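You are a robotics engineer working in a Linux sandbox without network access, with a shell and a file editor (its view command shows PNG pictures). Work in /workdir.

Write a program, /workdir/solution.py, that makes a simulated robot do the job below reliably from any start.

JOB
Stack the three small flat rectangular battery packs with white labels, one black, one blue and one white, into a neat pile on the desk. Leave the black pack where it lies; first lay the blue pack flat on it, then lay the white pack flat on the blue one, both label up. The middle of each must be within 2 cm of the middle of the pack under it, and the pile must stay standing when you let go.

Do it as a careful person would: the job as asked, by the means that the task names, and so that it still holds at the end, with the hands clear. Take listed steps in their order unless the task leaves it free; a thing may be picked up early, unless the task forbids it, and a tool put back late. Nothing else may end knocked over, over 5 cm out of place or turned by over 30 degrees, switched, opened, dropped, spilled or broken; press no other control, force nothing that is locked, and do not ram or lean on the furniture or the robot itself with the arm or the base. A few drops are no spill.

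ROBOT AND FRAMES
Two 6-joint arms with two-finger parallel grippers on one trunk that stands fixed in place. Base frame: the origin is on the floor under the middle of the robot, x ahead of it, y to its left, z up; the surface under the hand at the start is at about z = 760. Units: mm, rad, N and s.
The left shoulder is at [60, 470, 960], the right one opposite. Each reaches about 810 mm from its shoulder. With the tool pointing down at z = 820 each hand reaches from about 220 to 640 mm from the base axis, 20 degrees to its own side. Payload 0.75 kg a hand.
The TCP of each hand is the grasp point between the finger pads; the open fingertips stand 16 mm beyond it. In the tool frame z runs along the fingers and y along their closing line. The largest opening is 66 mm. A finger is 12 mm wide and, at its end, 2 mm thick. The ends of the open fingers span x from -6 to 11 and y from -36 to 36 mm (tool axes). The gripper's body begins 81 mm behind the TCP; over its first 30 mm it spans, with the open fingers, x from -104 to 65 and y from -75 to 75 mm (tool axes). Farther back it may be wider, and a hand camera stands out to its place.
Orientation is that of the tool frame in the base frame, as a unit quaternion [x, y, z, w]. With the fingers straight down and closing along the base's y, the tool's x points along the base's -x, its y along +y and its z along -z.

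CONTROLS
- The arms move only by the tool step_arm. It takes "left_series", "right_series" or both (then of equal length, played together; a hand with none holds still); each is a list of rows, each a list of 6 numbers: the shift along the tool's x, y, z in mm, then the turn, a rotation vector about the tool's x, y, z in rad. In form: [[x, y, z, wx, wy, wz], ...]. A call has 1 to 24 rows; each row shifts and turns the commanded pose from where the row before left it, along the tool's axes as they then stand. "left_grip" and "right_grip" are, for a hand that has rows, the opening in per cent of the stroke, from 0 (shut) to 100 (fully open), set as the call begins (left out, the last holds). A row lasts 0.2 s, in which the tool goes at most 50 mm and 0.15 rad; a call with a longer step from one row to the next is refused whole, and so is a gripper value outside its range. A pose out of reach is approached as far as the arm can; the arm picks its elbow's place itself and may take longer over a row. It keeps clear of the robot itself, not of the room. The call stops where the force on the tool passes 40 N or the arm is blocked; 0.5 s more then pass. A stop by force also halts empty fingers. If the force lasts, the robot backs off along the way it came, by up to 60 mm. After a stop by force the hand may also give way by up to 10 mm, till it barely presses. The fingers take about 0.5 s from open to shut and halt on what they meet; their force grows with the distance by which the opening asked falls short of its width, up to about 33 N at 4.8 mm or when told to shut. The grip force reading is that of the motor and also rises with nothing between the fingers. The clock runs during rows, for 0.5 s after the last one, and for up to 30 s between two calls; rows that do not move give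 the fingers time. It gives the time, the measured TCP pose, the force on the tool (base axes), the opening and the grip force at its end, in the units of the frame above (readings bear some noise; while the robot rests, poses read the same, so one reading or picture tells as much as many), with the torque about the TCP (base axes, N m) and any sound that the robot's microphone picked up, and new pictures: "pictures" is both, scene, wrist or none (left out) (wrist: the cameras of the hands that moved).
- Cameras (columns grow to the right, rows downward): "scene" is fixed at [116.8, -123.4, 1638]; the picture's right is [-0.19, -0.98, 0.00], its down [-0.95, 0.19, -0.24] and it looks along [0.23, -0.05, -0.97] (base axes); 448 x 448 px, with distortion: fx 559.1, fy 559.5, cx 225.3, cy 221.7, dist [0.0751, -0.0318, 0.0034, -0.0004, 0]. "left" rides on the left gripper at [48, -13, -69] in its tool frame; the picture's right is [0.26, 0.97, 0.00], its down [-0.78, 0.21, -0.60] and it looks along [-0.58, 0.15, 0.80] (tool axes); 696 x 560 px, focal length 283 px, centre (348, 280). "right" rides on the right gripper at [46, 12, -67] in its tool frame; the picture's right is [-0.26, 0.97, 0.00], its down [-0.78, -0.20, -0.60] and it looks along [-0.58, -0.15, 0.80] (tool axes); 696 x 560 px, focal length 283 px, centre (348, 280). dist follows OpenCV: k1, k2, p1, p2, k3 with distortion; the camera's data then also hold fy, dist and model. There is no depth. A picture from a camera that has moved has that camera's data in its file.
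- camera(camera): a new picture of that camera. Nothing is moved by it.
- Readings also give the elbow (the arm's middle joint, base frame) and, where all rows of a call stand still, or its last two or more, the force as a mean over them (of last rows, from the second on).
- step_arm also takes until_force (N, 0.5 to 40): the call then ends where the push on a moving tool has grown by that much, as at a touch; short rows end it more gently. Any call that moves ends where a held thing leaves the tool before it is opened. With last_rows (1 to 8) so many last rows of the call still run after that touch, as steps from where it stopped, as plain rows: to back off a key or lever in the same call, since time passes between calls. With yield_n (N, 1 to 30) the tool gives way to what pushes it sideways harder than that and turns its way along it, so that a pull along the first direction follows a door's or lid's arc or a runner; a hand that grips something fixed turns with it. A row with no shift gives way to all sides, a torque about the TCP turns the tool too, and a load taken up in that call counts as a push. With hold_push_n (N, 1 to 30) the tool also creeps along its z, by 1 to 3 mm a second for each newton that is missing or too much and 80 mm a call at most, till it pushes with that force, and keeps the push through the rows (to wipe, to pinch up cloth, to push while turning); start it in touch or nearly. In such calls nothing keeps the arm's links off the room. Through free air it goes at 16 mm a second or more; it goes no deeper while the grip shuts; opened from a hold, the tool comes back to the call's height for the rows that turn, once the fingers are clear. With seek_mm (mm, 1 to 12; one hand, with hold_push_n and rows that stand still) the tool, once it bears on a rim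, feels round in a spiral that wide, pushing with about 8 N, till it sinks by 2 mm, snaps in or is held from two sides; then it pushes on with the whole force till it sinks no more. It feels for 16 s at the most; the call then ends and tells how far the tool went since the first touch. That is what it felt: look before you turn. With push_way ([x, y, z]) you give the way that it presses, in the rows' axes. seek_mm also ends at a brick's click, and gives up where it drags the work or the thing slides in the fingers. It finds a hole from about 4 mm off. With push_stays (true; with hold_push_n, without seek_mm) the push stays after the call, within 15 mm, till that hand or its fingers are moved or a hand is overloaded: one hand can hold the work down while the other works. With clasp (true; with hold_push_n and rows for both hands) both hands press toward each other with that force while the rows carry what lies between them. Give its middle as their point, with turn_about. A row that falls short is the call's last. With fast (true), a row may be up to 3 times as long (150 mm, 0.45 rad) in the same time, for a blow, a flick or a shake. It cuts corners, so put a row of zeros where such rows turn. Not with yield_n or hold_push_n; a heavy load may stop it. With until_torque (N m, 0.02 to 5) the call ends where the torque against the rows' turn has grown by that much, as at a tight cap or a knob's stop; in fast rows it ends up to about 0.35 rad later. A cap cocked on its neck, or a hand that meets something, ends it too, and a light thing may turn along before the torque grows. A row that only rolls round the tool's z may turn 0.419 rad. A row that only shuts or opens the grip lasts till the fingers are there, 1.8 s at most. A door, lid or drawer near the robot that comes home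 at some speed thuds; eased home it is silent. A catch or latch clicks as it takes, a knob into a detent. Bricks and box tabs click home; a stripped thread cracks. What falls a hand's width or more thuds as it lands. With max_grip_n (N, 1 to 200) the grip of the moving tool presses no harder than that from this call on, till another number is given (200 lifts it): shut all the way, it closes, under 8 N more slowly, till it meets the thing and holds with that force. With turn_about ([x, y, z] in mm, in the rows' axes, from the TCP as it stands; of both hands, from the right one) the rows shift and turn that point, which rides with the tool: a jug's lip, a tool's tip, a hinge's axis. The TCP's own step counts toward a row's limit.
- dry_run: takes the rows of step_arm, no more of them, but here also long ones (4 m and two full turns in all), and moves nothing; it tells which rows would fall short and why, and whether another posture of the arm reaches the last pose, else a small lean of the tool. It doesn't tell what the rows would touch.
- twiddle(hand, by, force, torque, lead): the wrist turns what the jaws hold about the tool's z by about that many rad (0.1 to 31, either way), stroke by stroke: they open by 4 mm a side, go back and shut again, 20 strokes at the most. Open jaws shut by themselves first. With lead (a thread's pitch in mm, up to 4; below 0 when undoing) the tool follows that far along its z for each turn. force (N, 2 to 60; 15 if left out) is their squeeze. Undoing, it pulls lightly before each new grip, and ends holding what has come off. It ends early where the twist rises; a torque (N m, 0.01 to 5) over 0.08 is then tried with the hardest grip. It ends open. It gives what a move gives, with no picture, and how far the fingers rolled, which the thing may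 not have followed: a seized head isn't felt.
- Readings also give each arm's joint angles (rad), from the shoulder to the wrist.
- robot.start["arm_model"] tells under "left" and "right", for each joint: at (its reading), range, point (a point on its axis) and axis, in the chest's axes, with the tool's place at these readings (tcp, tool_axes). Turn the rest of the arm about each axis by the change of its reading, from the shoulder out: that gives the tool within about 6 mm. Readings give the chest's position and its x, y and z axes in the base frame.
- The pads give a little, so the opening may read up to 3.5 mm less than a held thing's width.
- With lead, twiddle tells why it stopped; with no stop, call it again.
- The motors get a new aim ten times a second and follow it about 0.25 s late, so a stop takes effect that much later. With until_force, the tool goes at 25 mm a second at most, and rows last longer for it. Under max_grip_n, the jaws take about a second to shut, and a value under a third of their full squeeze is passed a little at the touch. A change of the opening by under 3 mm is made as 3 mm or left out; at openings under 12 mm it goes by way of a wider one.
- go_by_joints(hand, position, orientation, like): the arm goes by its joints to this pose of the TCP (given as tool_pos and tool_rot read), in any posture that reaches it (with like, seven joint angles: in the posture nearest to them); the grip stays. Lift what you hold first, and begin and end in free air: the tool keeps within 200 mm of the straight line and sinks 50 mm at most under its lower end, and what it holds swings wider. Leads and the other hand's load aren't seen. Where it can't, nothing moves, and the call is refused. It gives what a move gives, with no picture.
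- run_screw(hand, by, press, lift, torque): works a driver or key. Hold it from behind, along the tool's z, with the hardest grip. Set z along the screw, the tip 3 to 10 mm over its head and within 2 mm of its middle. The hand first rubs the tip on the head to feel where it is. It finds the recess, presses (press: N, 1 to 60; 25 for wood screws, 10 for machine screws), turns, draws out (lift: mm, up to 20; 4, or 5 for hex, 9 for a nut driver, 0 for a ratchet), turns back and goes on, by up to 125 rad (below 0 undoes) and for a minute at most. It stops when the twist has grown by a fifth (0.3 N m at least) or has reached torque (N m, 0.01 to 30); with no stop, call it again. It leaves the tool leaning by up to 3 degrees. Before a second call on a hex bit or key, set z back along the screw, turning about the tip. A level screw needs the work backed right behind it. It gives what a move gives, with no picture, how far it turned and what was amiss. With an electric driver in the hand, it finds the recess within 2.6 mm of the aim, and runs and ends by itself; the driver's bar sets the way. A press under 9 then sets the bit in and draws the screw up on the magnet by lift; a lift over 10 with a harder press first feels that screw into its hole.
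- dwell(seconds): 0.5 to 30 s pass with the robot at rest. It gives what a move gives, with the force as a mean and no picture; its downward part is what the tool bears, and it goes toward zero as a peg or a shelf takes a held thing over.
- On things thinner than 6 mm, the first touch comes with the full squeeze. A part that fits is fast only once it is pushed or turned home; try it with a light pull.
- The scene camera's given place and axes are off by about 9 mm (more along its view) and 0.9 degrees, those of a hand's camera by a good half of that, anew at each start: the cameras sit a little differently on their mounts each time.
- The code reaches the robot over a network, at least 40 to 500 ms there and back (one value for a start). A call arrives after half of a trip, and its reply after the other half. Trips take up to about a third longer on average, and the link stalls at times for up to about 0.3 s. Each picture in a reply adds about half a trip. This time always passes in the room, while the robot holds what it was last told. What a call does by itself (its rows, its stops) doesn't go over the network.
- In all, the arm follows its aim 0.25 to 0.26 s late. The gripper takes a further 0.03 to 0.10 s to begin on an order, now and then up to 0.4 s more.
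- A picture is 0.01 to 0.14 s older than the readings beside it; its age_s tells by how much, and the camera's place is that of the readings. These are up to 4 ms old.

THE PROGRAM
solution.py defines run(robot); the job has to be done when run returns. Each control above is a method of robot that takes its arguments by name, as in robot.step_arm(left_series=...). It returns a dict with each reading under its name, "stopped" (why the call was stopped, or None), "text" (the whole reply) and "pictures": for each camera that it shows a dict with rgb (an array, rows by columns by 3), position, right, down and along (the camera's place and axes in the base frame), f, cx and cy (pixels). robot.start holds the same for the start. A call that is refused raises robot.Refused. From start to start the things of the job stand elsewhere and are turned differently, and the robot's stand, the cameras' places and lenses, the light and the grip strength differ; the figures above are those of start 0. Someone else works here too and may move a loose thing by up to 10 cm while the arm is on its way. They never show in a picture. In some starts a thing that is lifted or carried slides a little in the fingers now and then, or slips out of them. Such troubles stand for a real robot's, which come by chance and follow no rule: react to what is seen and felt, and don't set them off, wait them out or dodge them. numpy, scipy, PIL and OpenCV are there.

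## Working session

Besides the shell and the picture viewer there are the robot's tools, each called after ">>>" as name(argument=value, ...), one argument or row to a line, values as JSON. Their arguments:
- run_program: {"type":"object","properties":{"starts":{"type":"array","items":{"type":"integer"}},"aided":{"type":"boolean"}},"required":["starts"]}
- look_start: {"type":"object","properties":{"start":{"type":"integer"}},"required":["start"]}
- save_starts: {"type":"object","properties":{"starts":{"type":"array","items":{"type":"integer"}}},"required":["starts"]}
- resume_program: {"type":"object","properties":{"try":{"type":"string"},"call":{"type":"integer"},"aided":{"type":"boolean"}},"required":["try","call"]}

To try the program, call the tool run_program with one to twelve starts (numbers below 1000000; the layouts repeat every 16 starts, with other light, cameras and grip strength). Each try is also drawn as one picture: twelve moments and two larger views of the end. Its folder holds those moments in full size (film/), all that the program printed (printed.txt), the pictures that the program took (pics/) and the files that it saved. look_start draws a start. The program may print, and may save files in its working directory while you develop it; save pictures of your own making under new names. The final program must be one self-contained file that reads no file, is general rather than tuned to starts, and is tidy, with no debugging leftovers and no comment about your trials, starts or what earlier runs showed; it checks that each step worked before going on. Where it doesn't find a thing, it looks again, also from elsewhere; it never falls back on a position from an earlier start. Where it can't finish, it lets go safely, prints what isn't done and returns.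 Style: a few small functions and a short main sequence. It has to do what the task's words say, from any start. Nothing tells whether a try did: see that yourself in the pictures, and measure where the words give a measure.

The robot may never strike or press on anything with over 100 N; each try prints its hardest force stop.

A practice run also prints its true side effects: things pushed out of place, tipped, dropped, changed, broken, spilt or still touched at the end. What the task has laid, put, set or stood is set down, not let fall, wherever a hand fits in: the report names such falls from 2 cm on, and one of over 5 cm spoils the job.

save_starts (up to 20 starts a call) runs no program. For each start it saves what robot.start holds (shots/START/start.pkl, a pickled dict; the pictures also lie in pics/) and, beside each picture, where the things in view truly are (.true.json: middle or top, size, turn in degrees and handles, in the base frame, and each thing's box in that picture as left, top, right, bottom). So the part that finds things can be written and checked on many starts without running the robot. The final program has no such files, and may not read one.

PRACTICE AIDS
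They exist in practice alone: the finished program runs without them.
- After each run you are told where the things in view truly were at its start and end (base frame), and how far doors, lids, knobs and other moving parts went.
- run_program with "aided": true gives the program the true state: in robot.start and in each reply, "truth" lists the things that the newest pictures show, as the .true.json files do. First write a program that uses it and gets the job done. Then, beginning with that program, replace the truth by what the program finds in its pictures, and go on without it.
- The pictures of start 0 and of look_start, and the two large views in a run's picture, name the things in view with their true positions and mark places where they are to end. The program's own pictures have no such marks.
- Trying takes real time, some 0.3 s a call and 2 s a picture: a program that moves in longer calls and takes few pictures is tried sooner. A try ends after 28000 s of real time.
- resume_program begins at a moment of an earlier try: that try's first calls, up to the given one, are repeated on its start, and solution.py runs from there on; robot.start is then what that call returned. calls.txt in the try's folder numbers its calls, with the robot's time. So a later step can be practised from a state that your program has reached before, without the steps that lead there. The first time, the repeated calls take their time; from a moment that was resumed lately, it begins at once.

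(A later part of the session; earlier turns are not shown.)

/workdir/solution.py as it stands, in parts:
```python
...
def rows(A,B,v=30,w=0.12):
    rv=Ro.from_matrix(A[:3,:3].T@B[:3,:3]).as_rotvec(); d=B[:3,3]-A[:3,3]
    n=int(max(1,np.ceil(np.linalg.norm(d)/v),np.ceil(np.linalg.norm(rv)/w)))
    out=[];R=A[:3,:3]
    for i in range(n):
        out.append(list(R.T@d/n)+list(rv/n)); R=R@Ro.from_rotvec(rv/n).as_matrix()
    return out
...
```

View /workdir/runs/002_start0/film.png

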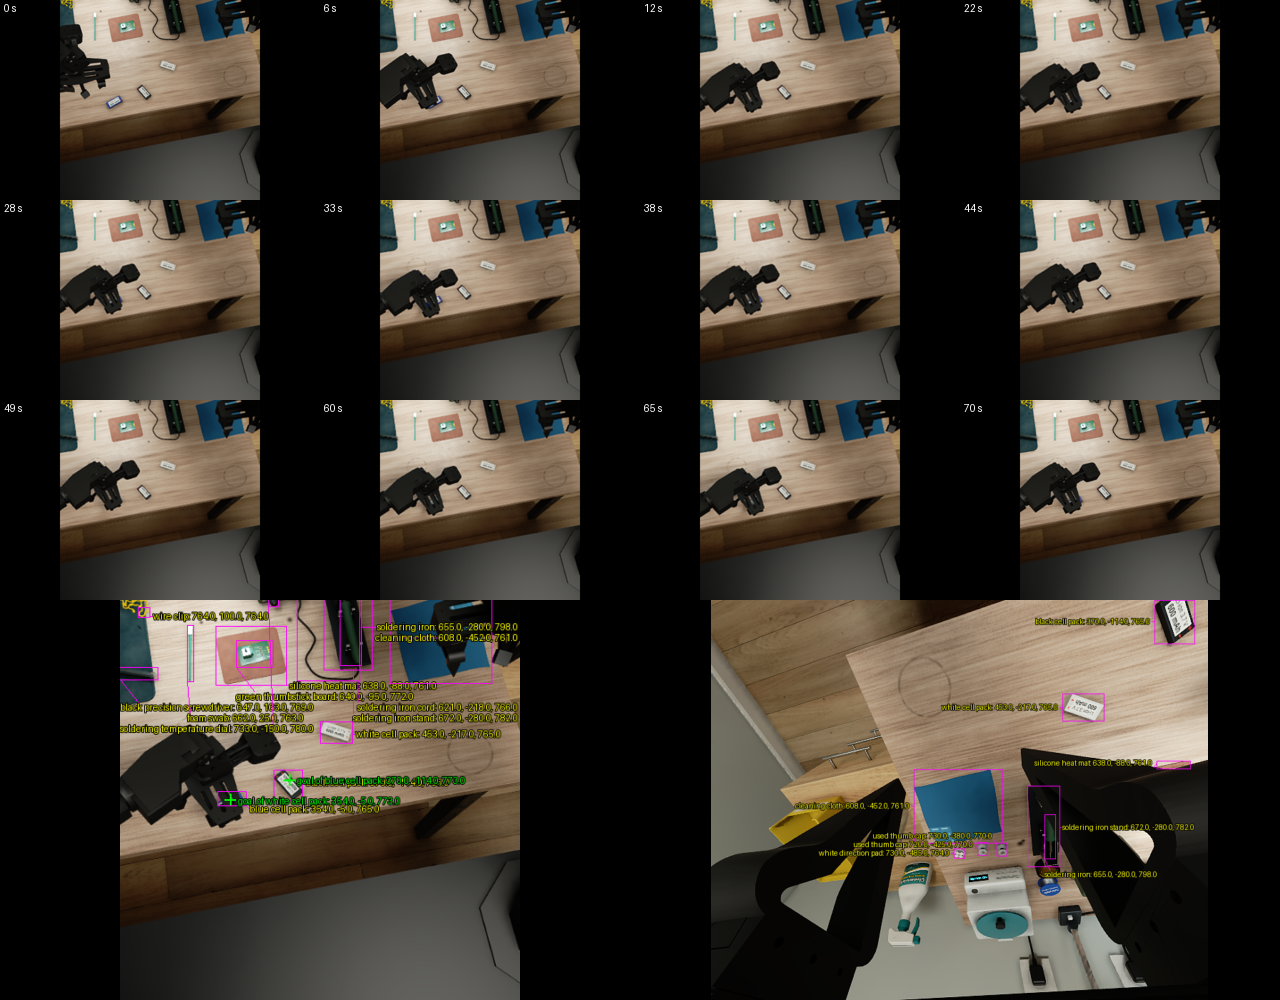

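```bash
cd /workdir; mkdir -p dev; cat > dev/kin.py <<'E'
import numpy as np
from scipy.spatial.transform import Rotation as Ro
np.set_printoptions(precision=2,suppress=True,linewidth=220)
J=[0,1,3,4,5,6]
def pose(r,h):
    T=np.eye(4); T[:3,:3]=Ro.from_quat(r[h+'_tool_rot']).as_matrix(); T[:3,3]=r[h+'_tool_pos']; return T
class Kin:
    def __init__(s,start,h):
        m=start['arm_model'][h]; c=np.array(start['chest position'])
        s.at=np.array(m['at'])[J]; s.p=np.array(m['point'])[J]+c; s.a=np.array(m['axis'])[J]; s.a/=np.linalg.norm(s.a,axis=1)[:,None]
        s.T=np.eye(4); s.T[:3,3]=np.array(m['tcp'])+c; s.T[:3,:3]=Ro.from_matrix(np.array(m['tool_axes']).T).as_matrix()
    def fk(s,q,jac=False):
        T=np.eye(4); A=[];P=[]
        for a,p,d in zip(s.a,s.p,q-s.at):
            A.append(T[:3,:3]@a); P.append(T[:3,:3]@p+T[:3,3])
            S=np.eye(4); S[:3,:3]=Ro.from_rotvec(a*d).as_matrix(); S[:3,3]=p-S[:3,:3]@p; T=T@S
        T=T@s.T
        if jac: return T,np.vstack([np.cross(A,T[:3,3]-np.array(P)).T,np.array(A).T])
        return T
    def ik(s,G,q):
        q=q.copy()
        for i in range(30):
            T,Jm=s.fk(q,True)
            e=np.r_[G[:3,3]-T[:3,3],Ro.from_matrix(G[:3,:3]@T[:3,:3].T).as_rotvec()]
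            d=np.linalg.solve(Jm,e); q+=d*min(1,.3/np.abs(d).max())
            if np.abs(d).max()<1e-7: break
        return q
E
cat > /tmp/a.py <<'E'
import sys; sys.path.insert(0,'dev')
from kin import *; import pickle
s=pickle.load(open('shots/0/start.pkl','rb')); L=pickle.load(open('runs/002_start0/log.pkl','rb'))
h='left';K=Kin(s,h); prev=None
for tag,T,r in L:
    q=np.array(r[h+'_joint angles'])[J]; M=pose(r,h); F=K.fk(q)
    qc=K.ik(T,q); qm=K.ik(M,q)
    if prev is None: prev=(qc,q)
    print(f'{tag:6s}','fkerr',F[:3,3]-M[:3,3],'dcmd',np.round((qc-prev[0])*1e3).astype(int),'dq',np.round((q-prev[1])*1e3).astype(int),'lag',np.round((q-qc)*1e3).astype(int), 'lag2',np.round((qm-qc)*1e3).astype(int))
    prev=(qc,q)
    if r['pictures']:
        p=r['pictures'][h]; C=np.array([p['right'],p['down'],p['along']]).T
        print('   cam',M[:3,:3].T@(p['position']-M[:3,3]),(M[:3,:3].T@C).T.ravel()*100,p['age_s'])
E
python3 /tmp/a.py; cat runs/002_start0/calls.txt | head -20
python3 -c "
import cv2,numpy as np
f=lambda n:cv2.imread(f'/workdir/runs/002_start0/pics/{n}_left.png')
cv2.imwrite('/tmp/f.png',np.vstack([np.hstack([f('004'),f('007')]),np.hstack([f('008'),f('071')])]))"
```

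```text
still  fkerr [0.58 0.43 0.69] dcmd [0 0 0 0 0 0] dq [0 0 0 0 0 0] lag [-2 -2  1  0  1  0] lag2 [ 0 -2  3  0 -1  0]
still  fkerr [ 0.6   0.35 -0.27] dcmd [0 0 0 0 0 0] dq [ 0  2 -1  0  0  0] lag [-2  0  0  0  1  0] lag2 [ 0 -1  1  0  0  0]
still  fkerr [ 0.6   0.35 -0.37] dcmd [0 0 0 0 0 0] dq [0 0 0 0 0 0] lag [-2  0  0  0  1  0] lag2 [ 0 -1  1  0  0  0]
880    fkerr [-0.05 -0.36  0.7 ] dcmd [   31   156    17     0  -188 -1188] dq [   30   145    19     0  -178 -1180] lag [ -3 -11   2   0  11   9] lag2 [ -3 -12   7  -1   8   9]
   cam [ 49.1  -13.14 -68.87] [ 25.59  96.67  -0.01 -77.6   20.53 -59.64 -57.64  15.28  80.28] 0.05
still  fkerr [ 0.02 -0.34 -0.02] dcmd [0 0 0 0 0 0] dq [ 0  2 -2  0  0  0] lag [-3 -9  0  0 11  9] lag2 [ -3 -11   5   1   8   9]
still  fkerr [ 0.07 -0.14  0.28] dcmd [0 0 0 0 0 0] dq [ 0  0 -2  0  0  0] lag [-3 -9 -2  0 11  9] lag2 [-3 -8 -2  1 12  8]
840    fkerr [ 0.21 -0.03  0.64] dcmd [   0   37   66    0 -103    0] dq [   0   34   53    0 -103   -2] lag [ -3 -11 -15   0  11   7] lag2 [ -2 -11 -13   0   9   7]
   cam [ 48.77 -13.29 -68.78] [ 25.58  96.67  -0.1  -77.55  20.46 -59.73 -57.72  15.36  80.21] 0.039
815    fkerr [-0.01  0.06  0.13] dcmd [  0  31  26   0 -58   0] dq [  0  34  24   0 -57   0] lag [ -3  -8 -17   0  12   7] lag2 [ -3  -9 -16   0  10   6]
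   cam [ 48.93 -13.44 -68.98] [ 25.58  96.67  -0.08 -77.56  20.48 -59.72 -57.72  15.34  80.21] 0.037
up     fkerr [ 0.19 -0.14  0.53] dcmd [ 0 -3 -2  0  4  0] dq [0 0 0 0 0 0] lag [ -3  -6 -16   0   7   7] lag2 [ -3  -7 -12   0   3   7]
up     fkerr [ 0.48 -0.    0.73] dcmd [ 0 -3 -2  0  4  0] dq [0 0 0 0 2 0] lag [ -3  -3 -14   0   5   7] lag2 [ -2  -4 -10  -1   1   8]
up     fkerr [0.48 0.24 0.44] dcmd [ 0 -3 -2  0  4  0] dq [0 0 2 0 1 0] lag [ -3   0 -10   0   1   7] lag2 [ -2   0 -10   1   1   7]
up     fkerr [0.15 0.36 0.54] dcmd [ 0 -3 -2  0  5  0] dq [0 0 0 0 6 0] lag [-3  2 -8  0  3  7] lag2 [-2  4 -9 -2  2  5]
up     fkerr [-0.52 -0.52  0.63] dcmd [ 0 -3 -2  0  5  0] dq [2 0 0 0 3 0] lag [-1  5 -6  0  1  7] lag2 [-2  5 -5  0  0  4]
up     fkerr [-0.34 -0.24  0.54] dcmd [ 0 -3 -2  0  5  0] dq [0 0 0 0 4 0] lag [-1  7 -4  0  1  7] lag2 [-1  7 -1 -1 -3  6]
down   fkerr [-0.24 -0.14  0.64] dcmd [ 0  3  2  0 -5  0] dq [0 0 0 0 0 0] lag [-1  5 -6  0  5  7] lag2 [-1  5 -4 -1  2  6]
down   fkerr [-0.44  0.33  0.16] dcmd [ 0  3  2  0 -5  0] dq [0 0 2 0 0 0] lag [-1  2 -6  0 10  7] lag2 [-1  2 -5 -1  6  6]
down   fkerr [-0.22 -0.05  0.36] dcmd [ 0  3  2  0 -5  0] dq [ 0  0  0  0 -4 -2] lag [-1  0 -8  0 10  5] lag2 [-1  1 -9  1 10  5]
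down   fkerr [-0.36  0.02 -0.  ] dcmd [ 0  3  2  0 -4  0] dq [ 0  1  0  0 -5  2] lag [ -1  -2 -10   0  10   7] lag2 [-1 -2 -9 -2  8  6]
down   fkerr [-0.14 -0.33  0.3 ] dcmd [ 0  3  2  0 -4  0] dq [ 0  0  0  0 -5 -2] lag [ -1  -5 -12   0   9   5] lag2 [ -1  -4 -11  -1   9   5]
down   fkerr [-0.06 -0.17  0.52] dcmd [ 0  3  2  0 -4  0] dq [ 0  0  1  0 -4  0] lag [ -1  -7 -12   0  10   5] lag2 [  0  -7 -12  -2   9   7]
down   fkerr [-0.03 -0.14  0.55] dcmd [ 0  3  2  0 -4  0] dq [ 0  0  2  0 -5  0] lag [ -1 -10 -12   0   9   5] lag2 [ -1 -12  -7   0   4   5]
down   fkerr [ 0.09 -0.24  0.98] dcmd [ 0  3  2  0 -4  0] dq [ 0  0  2  0 -4  0] lag [ -1 -13 -12   0   9   5] lag2 [ -1 -13  -9   0   6   6]
x+     fkerr [-0.06  0.31 -0.03] dcmd [-1 -9 17  0 -8 -1] dq [  0   2  19   0 -10   2] lag [  0  -2 -10   0   7   7] lag2 [ 0 -3 -9 -1  5  7]
x+     fkerr [ 0.57 -0.03  0.44] dcmd [-1 -8 17  0 -8 -1] dq [ 0  0 12 -2 -7  0] lag [  1   6 -14  -2   9   8] lag2 [  1   6 -13   1   8   7]
x+     fkerr [ 0.53 -0.06  0.62] dcmd [-1 -8 16  0 -8 -1] dq [ 0  0 18  0 -9 -2] lag [  1  15 -12  -2   7   7] lag2 [  1  15 -11   0   7   8]
x+     fkerr [0.49 0.07 0.44] dcmd [-1 -8 16  0 -8 -1] dq [ 0  0 17  0 -7  0] lag [  2  23 -11  -2   8   8] lag2 [ 2 23 -9  0  6  9]
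x+     fkerr [ 0.78 -0.23  0.46] dcmd [-1 -8 16  0 -8 -1] dq [ 0  0 16  0 -9  0] lag [  3  31 -11  -2   7   8] lag2 [ 4 31 -9 -1  7 10]
x+     fkerr [ 0.57 -0.22  0.95] dcmd [-1 -8 15  0 -7 -1] dq [ 0 -7 12  0 -5 -1] lag [  4  32 -14  -2   9   8] lag2 [  4  33 -13  -1   9   8]
x-     fkerr [0.14 0.2  0.1 ] dcmd [  1   8 -15   0   7   1] dq [0 0 2 0 0 0] lag [ 3 24  3 -2  2  7] lag2 [ 3 22  7  0 -3  6]
x-     fkerr [ 0.43 -0.52  0.79] dcmd [  1   8 -16   0   8   1] dq [  0  -2 -14   0   7   0] lag [ 2 14  5 -2  1  7] lag2 [ 2 14  8  1  0  5]
x-     fkerr [ 0.18 -0.14  0.67] dcmd [  1   8 -16   0   8   1] dq [  0   0 -17   0   9   0] lag [ 1  6  4 -2  2  6] lag2 [ 2  6  6 -2  0  6]
x-     fkerr [ 0.08 -0.07  0.35] dcmd [  1   8 -16   0   8   1] dq [  0   0 -13   0   5   0] lag [ 1 -3  7 -2  0  5] lag2 [ 0 -2  7  0  0  4]
x-     fkerr [-0.15  0.43  0.12] dcmd [  1   8 -17   0   8   1] dq [  0   0 -15   0   9   0] lag [  0 -11   8  -2   0   4] lag2 [  0 -10   7  -2   0   4]
x-     fkerr [-0.04  0.16  0.25] dcmd [  1   9 -17   0   8   1] dq [  0   9 -20   0   9   0] lag [ -1 -11   5  -2   1   4] lag2 [ -1 -12   8  -1  -2   3]
x-     fkerr [ 0.05  0.13 -0.15] dcmd [  1   9 -17   0   8   1] dq [  0   7 -15   0   8   0] lag [ -1 -13   7  -2   1   3] lag2 [ -2 -14  10  -1  -2   2]
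x-     fkerr [ 0.41  0.02 -0.01] dcmd [  1   9 -18   0   9   1] dq [  0   9 -18   0   9   0] lag [ -2 -13   7  -2   1   2] lag2 [ -2 -15  12  -1  -3   2]
y+     fkerr [0.19 0.11 0.7 ] dcmd [-3  2 -4  0  2 -3] dq [ 0  3 -9  0  4  0] lag [  1 -12   2  -2   4   6] lag2 [  1 -11   2  -1   2   5]
y+     fkerr [ 0.09 -0.36  0.85] dcmd [-3  2 -4  0  2 -3] dq [ 0  2 -3  0  0 -2] lag [  5 -12   3  -2   2   7] lag2 [  4 -11   5  -1   0   8]
y+     fkerr [ 0.57 -0.3   0.77] dcmd [-3  2 -4  0  2 -3] dq [-4  2 -5  0  3 -4] lag [  4 -11   1  -2   3   7] lag2 [  4 -12   5  -1   0   8]
y+     fkerr [-0.16 -0.4   0.62] dcmd [-3  2 -4  0  2 -3] dq [-3  2 -2  0  2 -3] lag [  5 -12   3  -2   3   7] lag2 [  4 -13   8  -1  -2   7]
y+     fkerr [ 0.07 -0.14  1.13] dcmd [-3  2 -4  0  2 -3] dq [-4  1 -2  0  0 -4] lag [  4 -13   5  -2   1   7] lag2 [  4 -12   8   0  -2   7]
y+     fkerr [0.62 0.52 0.17] dcmd [-3  2 -4  0  2 -3] dq [-5  2 -3  0  3 -3] lag [  3 -13   7  -2   2   7] lag2 [  4 -14   9   0  -2   6]
y-     fkerr [0.56 0.4  0.12] dcmd [ 3 -2  4  0 -2  3] dq [ 0  2 -2  0  0  0] lag [-1 -9  0 -2  4  4] lag2 [  0 -10   4   0   0   4]
y-     fkerr [0.66 0.5  0.12] dcmd [ 3 -2  4  0 -2  3] dq [0 0 0 0 0 0] lag [-4 -7 -4 -2  6  0] lag2 [-3 -8  0  0  2 -1]
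y-     fkerr [ 0.38 -0.39  0.7 ] dcmd [ 3 -2  4  0 -2  3] dq [ 5  0 -2  0  0  2] lag [ -3  -4 -10  -2   8  -1] lag2 [-3 -4 -9 -2  9  0]
y-     fkerr [ 0.77  0.14 -0.03] dcmd [ 3 -2  4  0 -2  3] dq [2 2 0 0 0 3] lag [ -4  -1 -13  -2  10  -2] lag2 [ -3  -1 -12  -2  10  -1]
y-     fkerr [ 0.19 -0.06 -0.11] dcmd [ 3 -2  4  0 -2  3] dq [ 5  0  2  0 -1  5] lag [ -3   1 -15  -2  11   0] lag2 [ -3   0 -13  -2   9   0]
y-     fkerr [0.48 0.12 0.21] dcmd [ 3 -2  4  0 -2  3] dq [4 0 2 0 0 4] lag [ -2   3 -17  -2  12   0] lag2 [ -2   2 -14  -1  10   0]
y-     fkerr [0.03 0.13 0.19] dcmd [ 3 -2  4  0 -2  3] dq [ 3  0  7  0 -4  3] lag [ -3   5 -14  -2  10   0] lag2 [ -3   7 -16  -1  12  -1]
y-     fkerr [0.38 0.05 0.65] dcmd [ 3 -2  4  0 -2  3] dq [ 4  0  5  0 -3  4] lag [ -2   7 -12  -2   9   0] lag2 [-2  6 -8 -1  5  0]
811    fkerr [ 0.31  0.55 -0.01] dcmd [ -8 -14  28   0 -13  -8] dq [ -2   1  28   0 -14   0] lag [  4  22 -12  -2   8   9] lag2 [  5  23 -13  -1   8   9]
   cam [ 48.99 -13.29 -68.51] [ 25.56  96.67  -0.05 -77.53  20.46 -59.76 -57.76  15.31  80.19] 0.037
desc   fkerr [ 0.24 -0.06  0.29] dcmd [  0  16   8   0 -23   0] dq [  0   0   9   0 -25  -2] lag [  4   6 -10  -2   7   7] lag2 [ 4  6 -9 -1  5  8]
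   cam [ 49.   -13.01 -68.67] [ 25.55  96.68  -0.07 -77.62  20.47 -59.64 -57.64  15.28  80.27] 0.051
desc   fkerr [0.96 0.13 0.61] dcmd [ 0  4  2  0 -6  0] dq [-2  0  1  0 -5  0] lag [  2   2 -11  -2   8   7] lag2 [ 4  1 -8 -3  5  9]
desc   fkerr [0.28 0.48 0.04] dcmd [ 0  5  2  0 -6  0] dq [ 0  0  2  0 -5  0] lag [  2  -3 -11  -2   9   7] lag2 [  3  -3 -10  -1   6   6]
   cam [ 48.64 -13.58 -68.52] [ 25.55  96.67  -0.09 -77.6   20.45 -59.65 -57.65  15.32  80.26] 0.021
desc   fkerr [ 0.6  -0.14  0.45] dcmd [ 0  5  1  0 -6  0] dq [ 0  0  0  0 -6  0] lag [  2  -7 -12  -2   9   7] lag2 [  2  -7 -11   1   9   6]
desc   fkerr [0.42 0.31 0.39] dcmd [ 0  5  1  0 -6  0] dq [ 0  0  2  0 -5  0] lag [  2 -12 -12  -2  10   7] lag2 [  3 -11 -13  -1  11   7]
   cam [ 48.96 -13.72 -68.55] [ 25.56  96.68  -0.02 -77.55  20.49 -59.71 -57.72  15.29  80.21] 0.023
desc   fkerr [ 0.55 -0.1   0.51] dcmd [ 0  5  1  0 -6  0] dq [ 0  4  3  0 -9  0] lag [  2 -13 -10  -2   7   7] lag2 [  2 -14  -6   0   5   6]
desc   fkerr [ 0.56 -0.16  0.39] dcmd [ 0  5  1  0 -6  0] dq [ 0  7  0  0 -5  0] lag [  2 -11 -11  -2   8   7] lag2 [  3 -11  -8  -1   7   7]
   cam [ 48.97 -13.18 -68.95] [ 25.61  96.66  -0.05 -77.57  20.51 -59.69 -57.69  15.33  80.23] 0.026
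desc   fkerr [ 0.42 -0.07  0.22] dcmd [ 0  5  1  0 -6  0] dq [ 0  5  2  0 -5  0] lag [  2 -11 -10  -2   9   7] lag2 [  2 -11  -8   0   8   6]
desc   fkerr [ 0.26 -0.13  0.84] dcmd [ 0  5  1  0 -6  0] dq [ 0  3  0  0 -3  0] lag [  2 -12 -10  -2  12   7] lag2 [  2 -12  -9   0  10   6]
   cam [ 48.59 -13.66 -68.35] [ 25.6   96.67  -0.14 -77.56  20.45 -59.72 -57.7   15.4   80.21] 0.028
desc   fkerr [ 0.54 -0.8   1.22] dcmd [ 0  5  1  0 -6  0] dq [ 0  7  0  0 -6  0] lag [  2 -11 -11  -2  11   7] lag2 [ 2 -9 -9 -1 12  6]
850    fkerr [ 0.27 -0.16 -0.12] dcmd [   0 -106  -62    0  168    0] dq [  0 -61 -49   0 157  -2] lag [ 2 34  2 -2  1  5] lag2 [ 2 34  3 -1  1  6]
   cam [ 48.78 -13.38 -68.46] [ 25.57  96.68  -0.04 -77.52  20.48 -59.74 -57.76  15.32  80.19] 0.031
1 1.0 s step_arm
2 2.1 s step_arm
3 3.1 s step_arm
4 6.2 s step_arm
5 7.4 s step_arm
6 9.3 s step_arm
7 10.5 s step_arm
8 11.7 s step_arm
9 12.8 s step_arm
10 13.9 s step_arm
11 15.0 s step_arm
12 16.0 s step_arm
13 17.1 s step_arm
14 18.1 s step_arm
15 19.2 s step_arm
16 20.2 s step_arm
17 21.3 s step_arm
18 22.4 s step_arm
19 23.4 s step_arm
20 24.5 s step_arm
```

View /tmp/f.png

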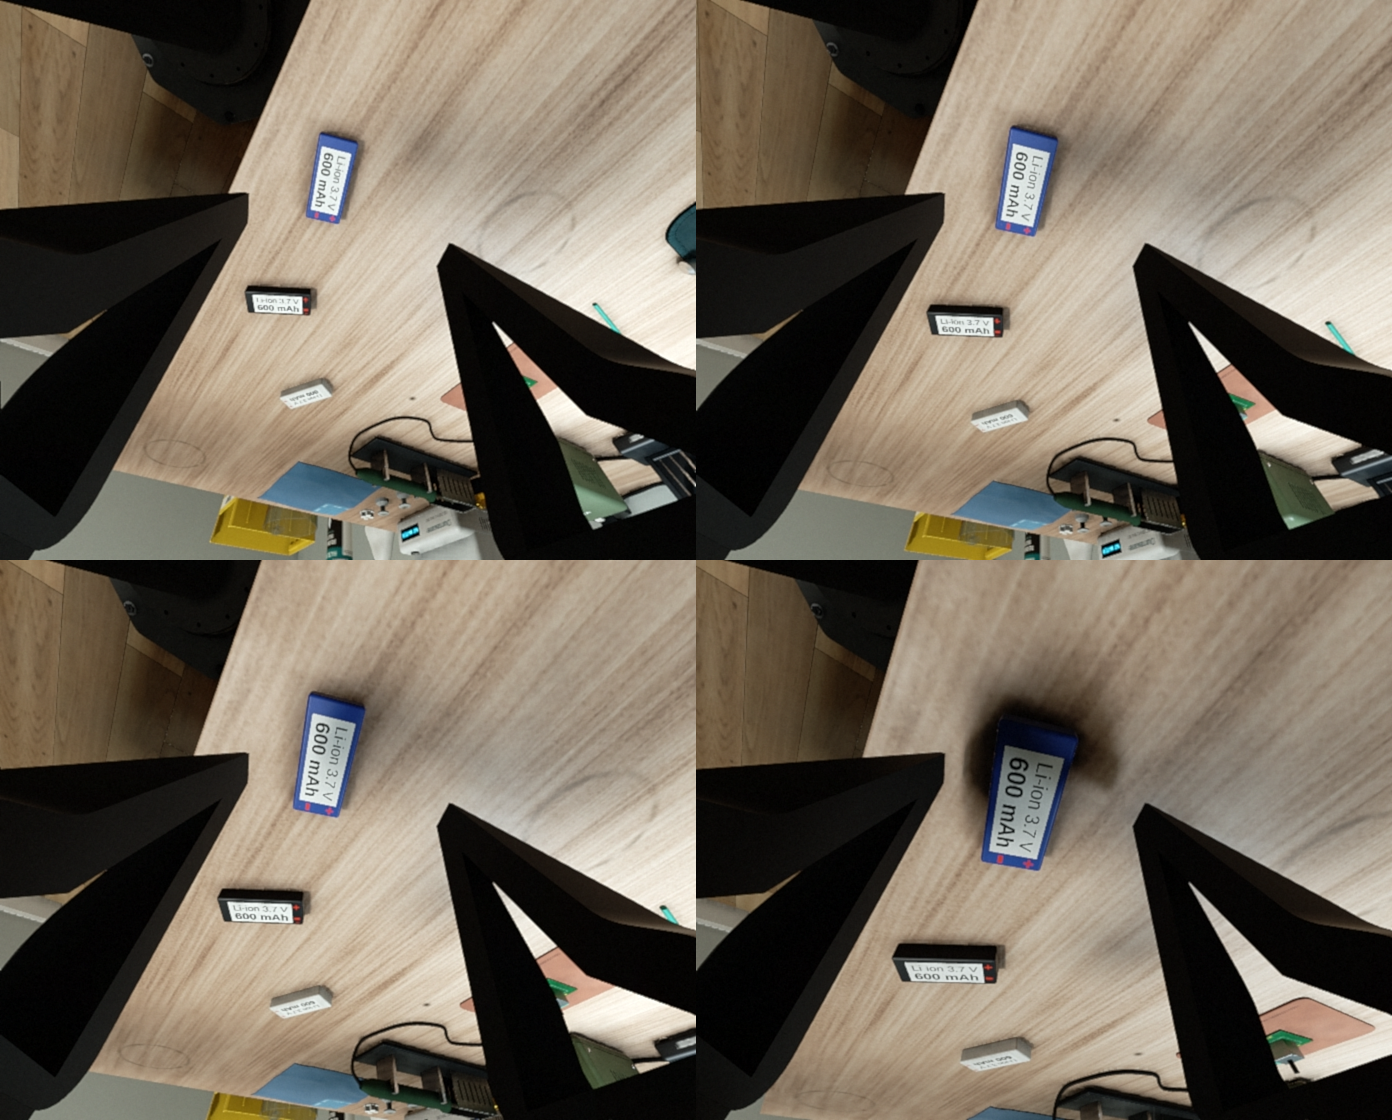

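```bash
cd /workdir; python3 -c "
import cv2,numpy as np
f=lambda n:cv2.imread(f'/workdir/runs/002_start0/pics/{n}_left.png')
a=f('071')[130:330,250:410]; b=f('064')[110:310,250:410]
g=lambda a:cv2.resize((255*(a/255.)**.7).astype(np.uint8),None,fx=5,fy=5,interpolation=cv2.INTER_CUBIC)
cv2.imwrite('/tmp/f.png',np.hstack([g(a),g(b)]))"
```

```text
(no output)
```

View /tmp/f.png

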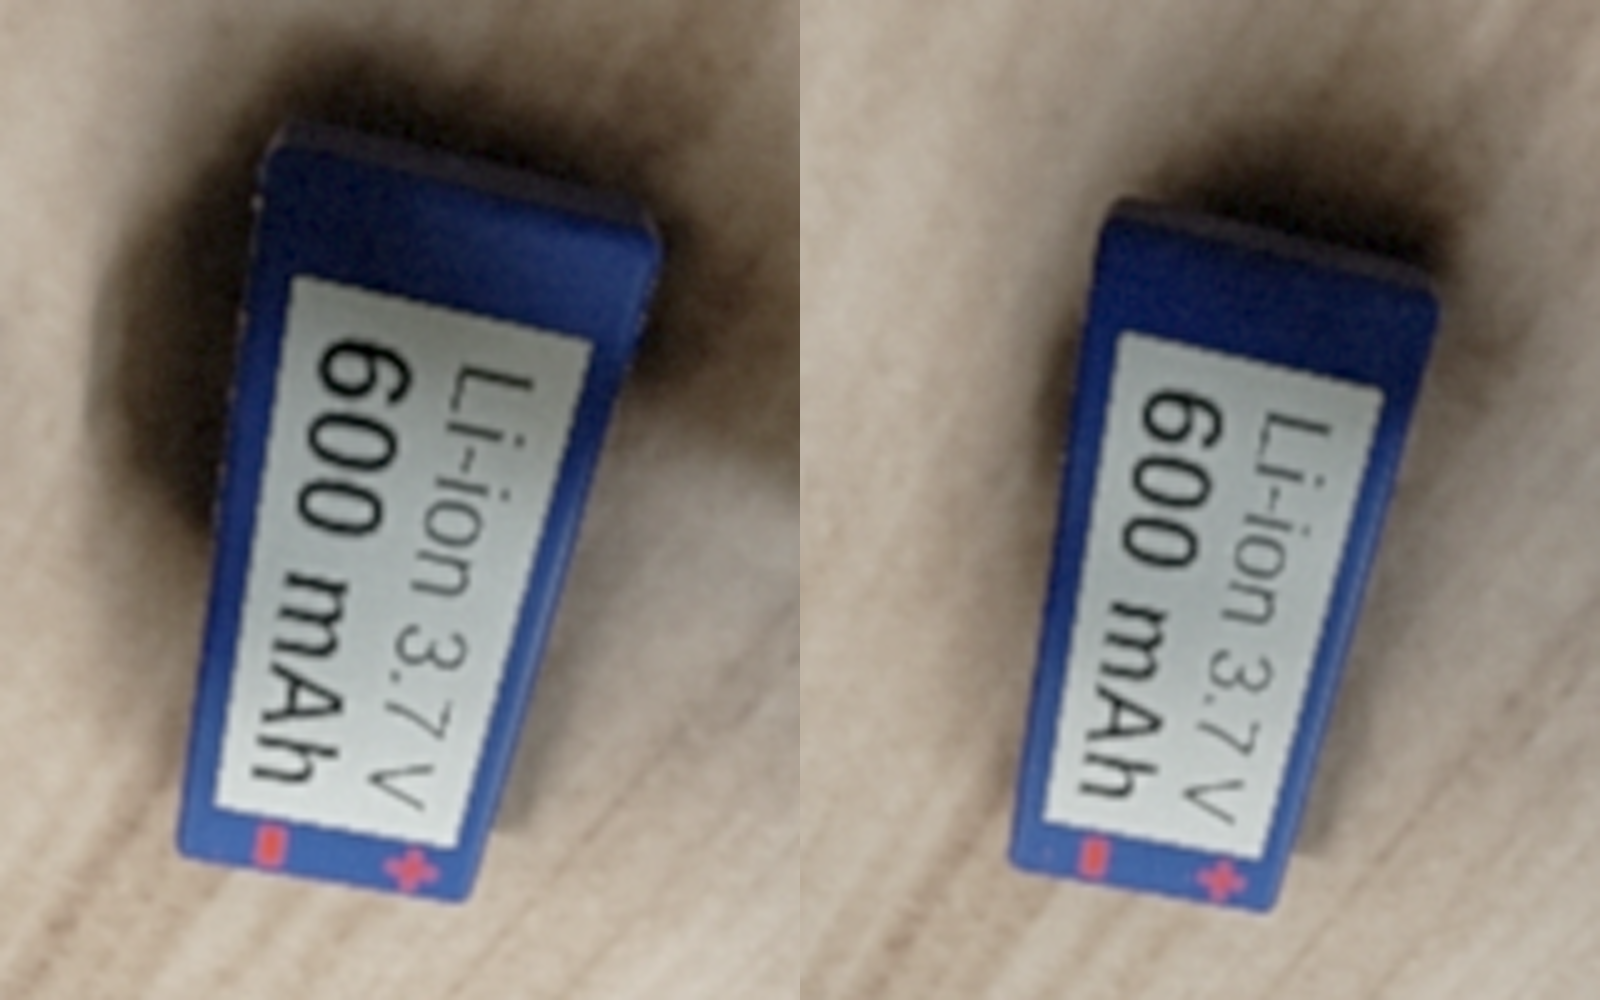

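```bash
cd /workdir; cat > dev/arm0.py <<'E'
import numpy as np, pickle
from scipy.spatial.transform import Rotation as Ro
np.set_printoptions(precision=1,suppress=True,linewidth=200)
LOG=[]
J=[0,1,3,4,5,6]
def frame(R,p):
    T=np.eye(4); T[:3,:3]=R; T[:3,3]=p; return T
def rot(v): return Ro.from_rotvec(v).as_matrix()
def rotvec(R): return Ro.from_matrix(R).as_rotvec()
def down(p,yaw): return frame(rot([0,0,yaw])@np.diag([-1.,1,-1]),p)
class Arm:
    def __init__(s,robot,h):
        s.robot=robot; s.h=h; start=robot.start
        m=start['arm_model'][h]; c=np.array(start['chest position'])
        s.at=np.array(m['at'])[J]; s.p=np.array(m['point'])[J]+c; s.a=np.array(m['axis'])[J]; s.a/=np.linalg.norm(s.a,axis=1)[:,None]
        s.T0=frame(Ro.from_matrix(np.array(m['tool_axes']).T).as_matrix(),np.array(m['tcp'])+c)
        s.q=s.at.copy(); s.read(start); s.qc=s.q.copy(); s.lo=np.zeros(6); s.hi=np.zeros(6)
    def read(s,r):
        s.r=r; s.T=frame(Ro.from_quat(r[s.h+'_tool_rot']).as_matrix(),r[s.h+'_tool_pos']); s.q=s.ik(s.T,np.array(r[s.h+'_joint angles'])[J])
    def fk(s,q,jac=False):
        T=np.eye(4); A=[];P=[]
        for a,p,d in zip(s.a,s.p,q-s.at):
            A.append(T[:3,:3]@a); P.append(T[:3,:3]@p+T[:3,3])
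            R=rot(a*d); T=T@frame(R,p-R@p)
        T=T@s.T0
        if jac: return T,np.vstack([np.cross(A,T[:3,3]-np.array(P)).T,np.array(A).T])
        return T
    def ik(s,G,q):
        q=q.copy()
        for i in range(30):
            T,Jm=s.fk(q,True)
            d=np.linalg.solve(Jm,np.r_[G[:3,3]-T[:3,3],rotvec(G[:3,:3]@T[:3,:3].T)]); q+=d*min(1,.3/(np.abs(d).max()+1e-12))
            if np.abs(d).max()<1e-6: break
        return q
    def move(s,G,tag='',v=30,**kw):
        A=s.T; rv=rotvec(G[:3,:3]@A[:3,:3].T); d=G[:3,3]-A[:3,3]
        n=int(max(2,np.ceil(np.linalg.norm(d)/v),np.ceil(np.linalg.norm(rv)/.12)))
        q=s.q.copy(); qc=s.qc.copy(); C=s.fk(qc); rows=[]; q0=q.copy(); lead=qc-q
        for i in range(1,n+1):
            qn=s.ik(frame(rot(rv*i/n)@A[:3,:3],A[:3,3]+d*i/n),q); dq=qn-q
            lead=np.where(dq>.002/n,s.hi,np.where(dq<-.002/n,s.lo,lead))
            q=qn; qc=q+lead; N=s.fk(qc)
            for k in (0,1) if np.linalg.norm(N[:3,3]-C[:3,3])>48 else (1,):
                H=N if k else frame(C[:3,:3]@rot(rotvec(C[:3,:3].T@N[:3,:3])/2),(C[:3,3]+N[:3,3])/2)
                D=np.linalg.inv(C)@H; rows.append([*map(float,D[:3,3]),*map(float,rotvec(D[:3,:3]))]); C=H
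        while len(rows)>23:
            s.robot.step_arm(**{s.h+'_series':rows[:23]}); rows=rows[23:]
        r=s.robot.step_arm(**{s.h+'_series':rows+[[0]*6]},**kw)
        s.qc=qc; s.read(r); lead=qc-s.q; moved=s.q-q0
        s.hi=np.where((moved>.004)&(dq>0),lead,np.maximum(s.hi,lead)); s.lo=np.where((moved<-.004)&(dq<0),lead,np.minimum(s.lo,lead))
        print(s.h[0],f'{tag:8s}','t',r['time_s'],'d',d,'err',s.T[:3,3]-G[:3,3],'rot',np.degrees(rotvec(s.T[:3,:3]@G[:3,:3].T)),'lo',s.lo*1e3,'hi',s.hi*1e3,'F',r[s.h+'_force'],'w',r[s.h+'_width'],r['stopped'])
        LOG.append((s.h,tag,G.copy(),r))
        return r
E
cp dev/arm0.py solution.py; cat >> solution.py <<'E'
def run(robot):
    r=robot.start
    tr={o['name'].split()[0]:o for o in r['truth'] if 'cell pack' in o['name']}
    arms={h:Arm(robot,h) for h in ['left','right']}
    home={h:a.T.copy() for h,a in arms.items()}
    for h,a in arms.items():
        T=down([300,330 if h=='left' else -330,950],0); a.move(T,'park'); home[h]=T
    rng=np.random.default_rng(0)
    for name,b in tr.items():
        c=np.array(b['centre']); h='left' if c[1]>-10 else 'right'; a=arms[h]
        if np.linalg.norm(c[:2]-a.p[1][:2])>570: continue
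        yaw=(np.radians(b['yaw'])+np.pi/2)%np.pi-np.pi/2
        def at(z,dx=0,dy=0,dyaw=0):
            T=down([c[0],c[1],z],yaw+dyaw); T[:3,3]+=T[:3,:3]@[dx,dy,0]; return T
        a.move(at(900),name,pictures='both')
        a.move(at(850,-15,10,.5),name,pictures='wrist')
        a.move(at(830,10,-10,-.5),name,pictures='wrist')
        a.move(at(815,-20,0),name,pictures='wrist')
        a.move(at(800),name,pictures='wrist')
        for i in range(4): a.move(at(800+rng.normal()*3,rng.normal()*3,rng.normal()*3),name,pictures='wrist')
        a.move(at(860),name,pictures='wrist')
        if name!='black':
            for g in (70,40,10): a.move(a.T,'grip',pictures='wrist',**{h+'_grip':g})
        a.move(home[h],'park',**{h+'_grip':100})
    pickle.dump((robot.start,LOG),open('log.pkl','wb'))
E
```

```text
(no output)
```

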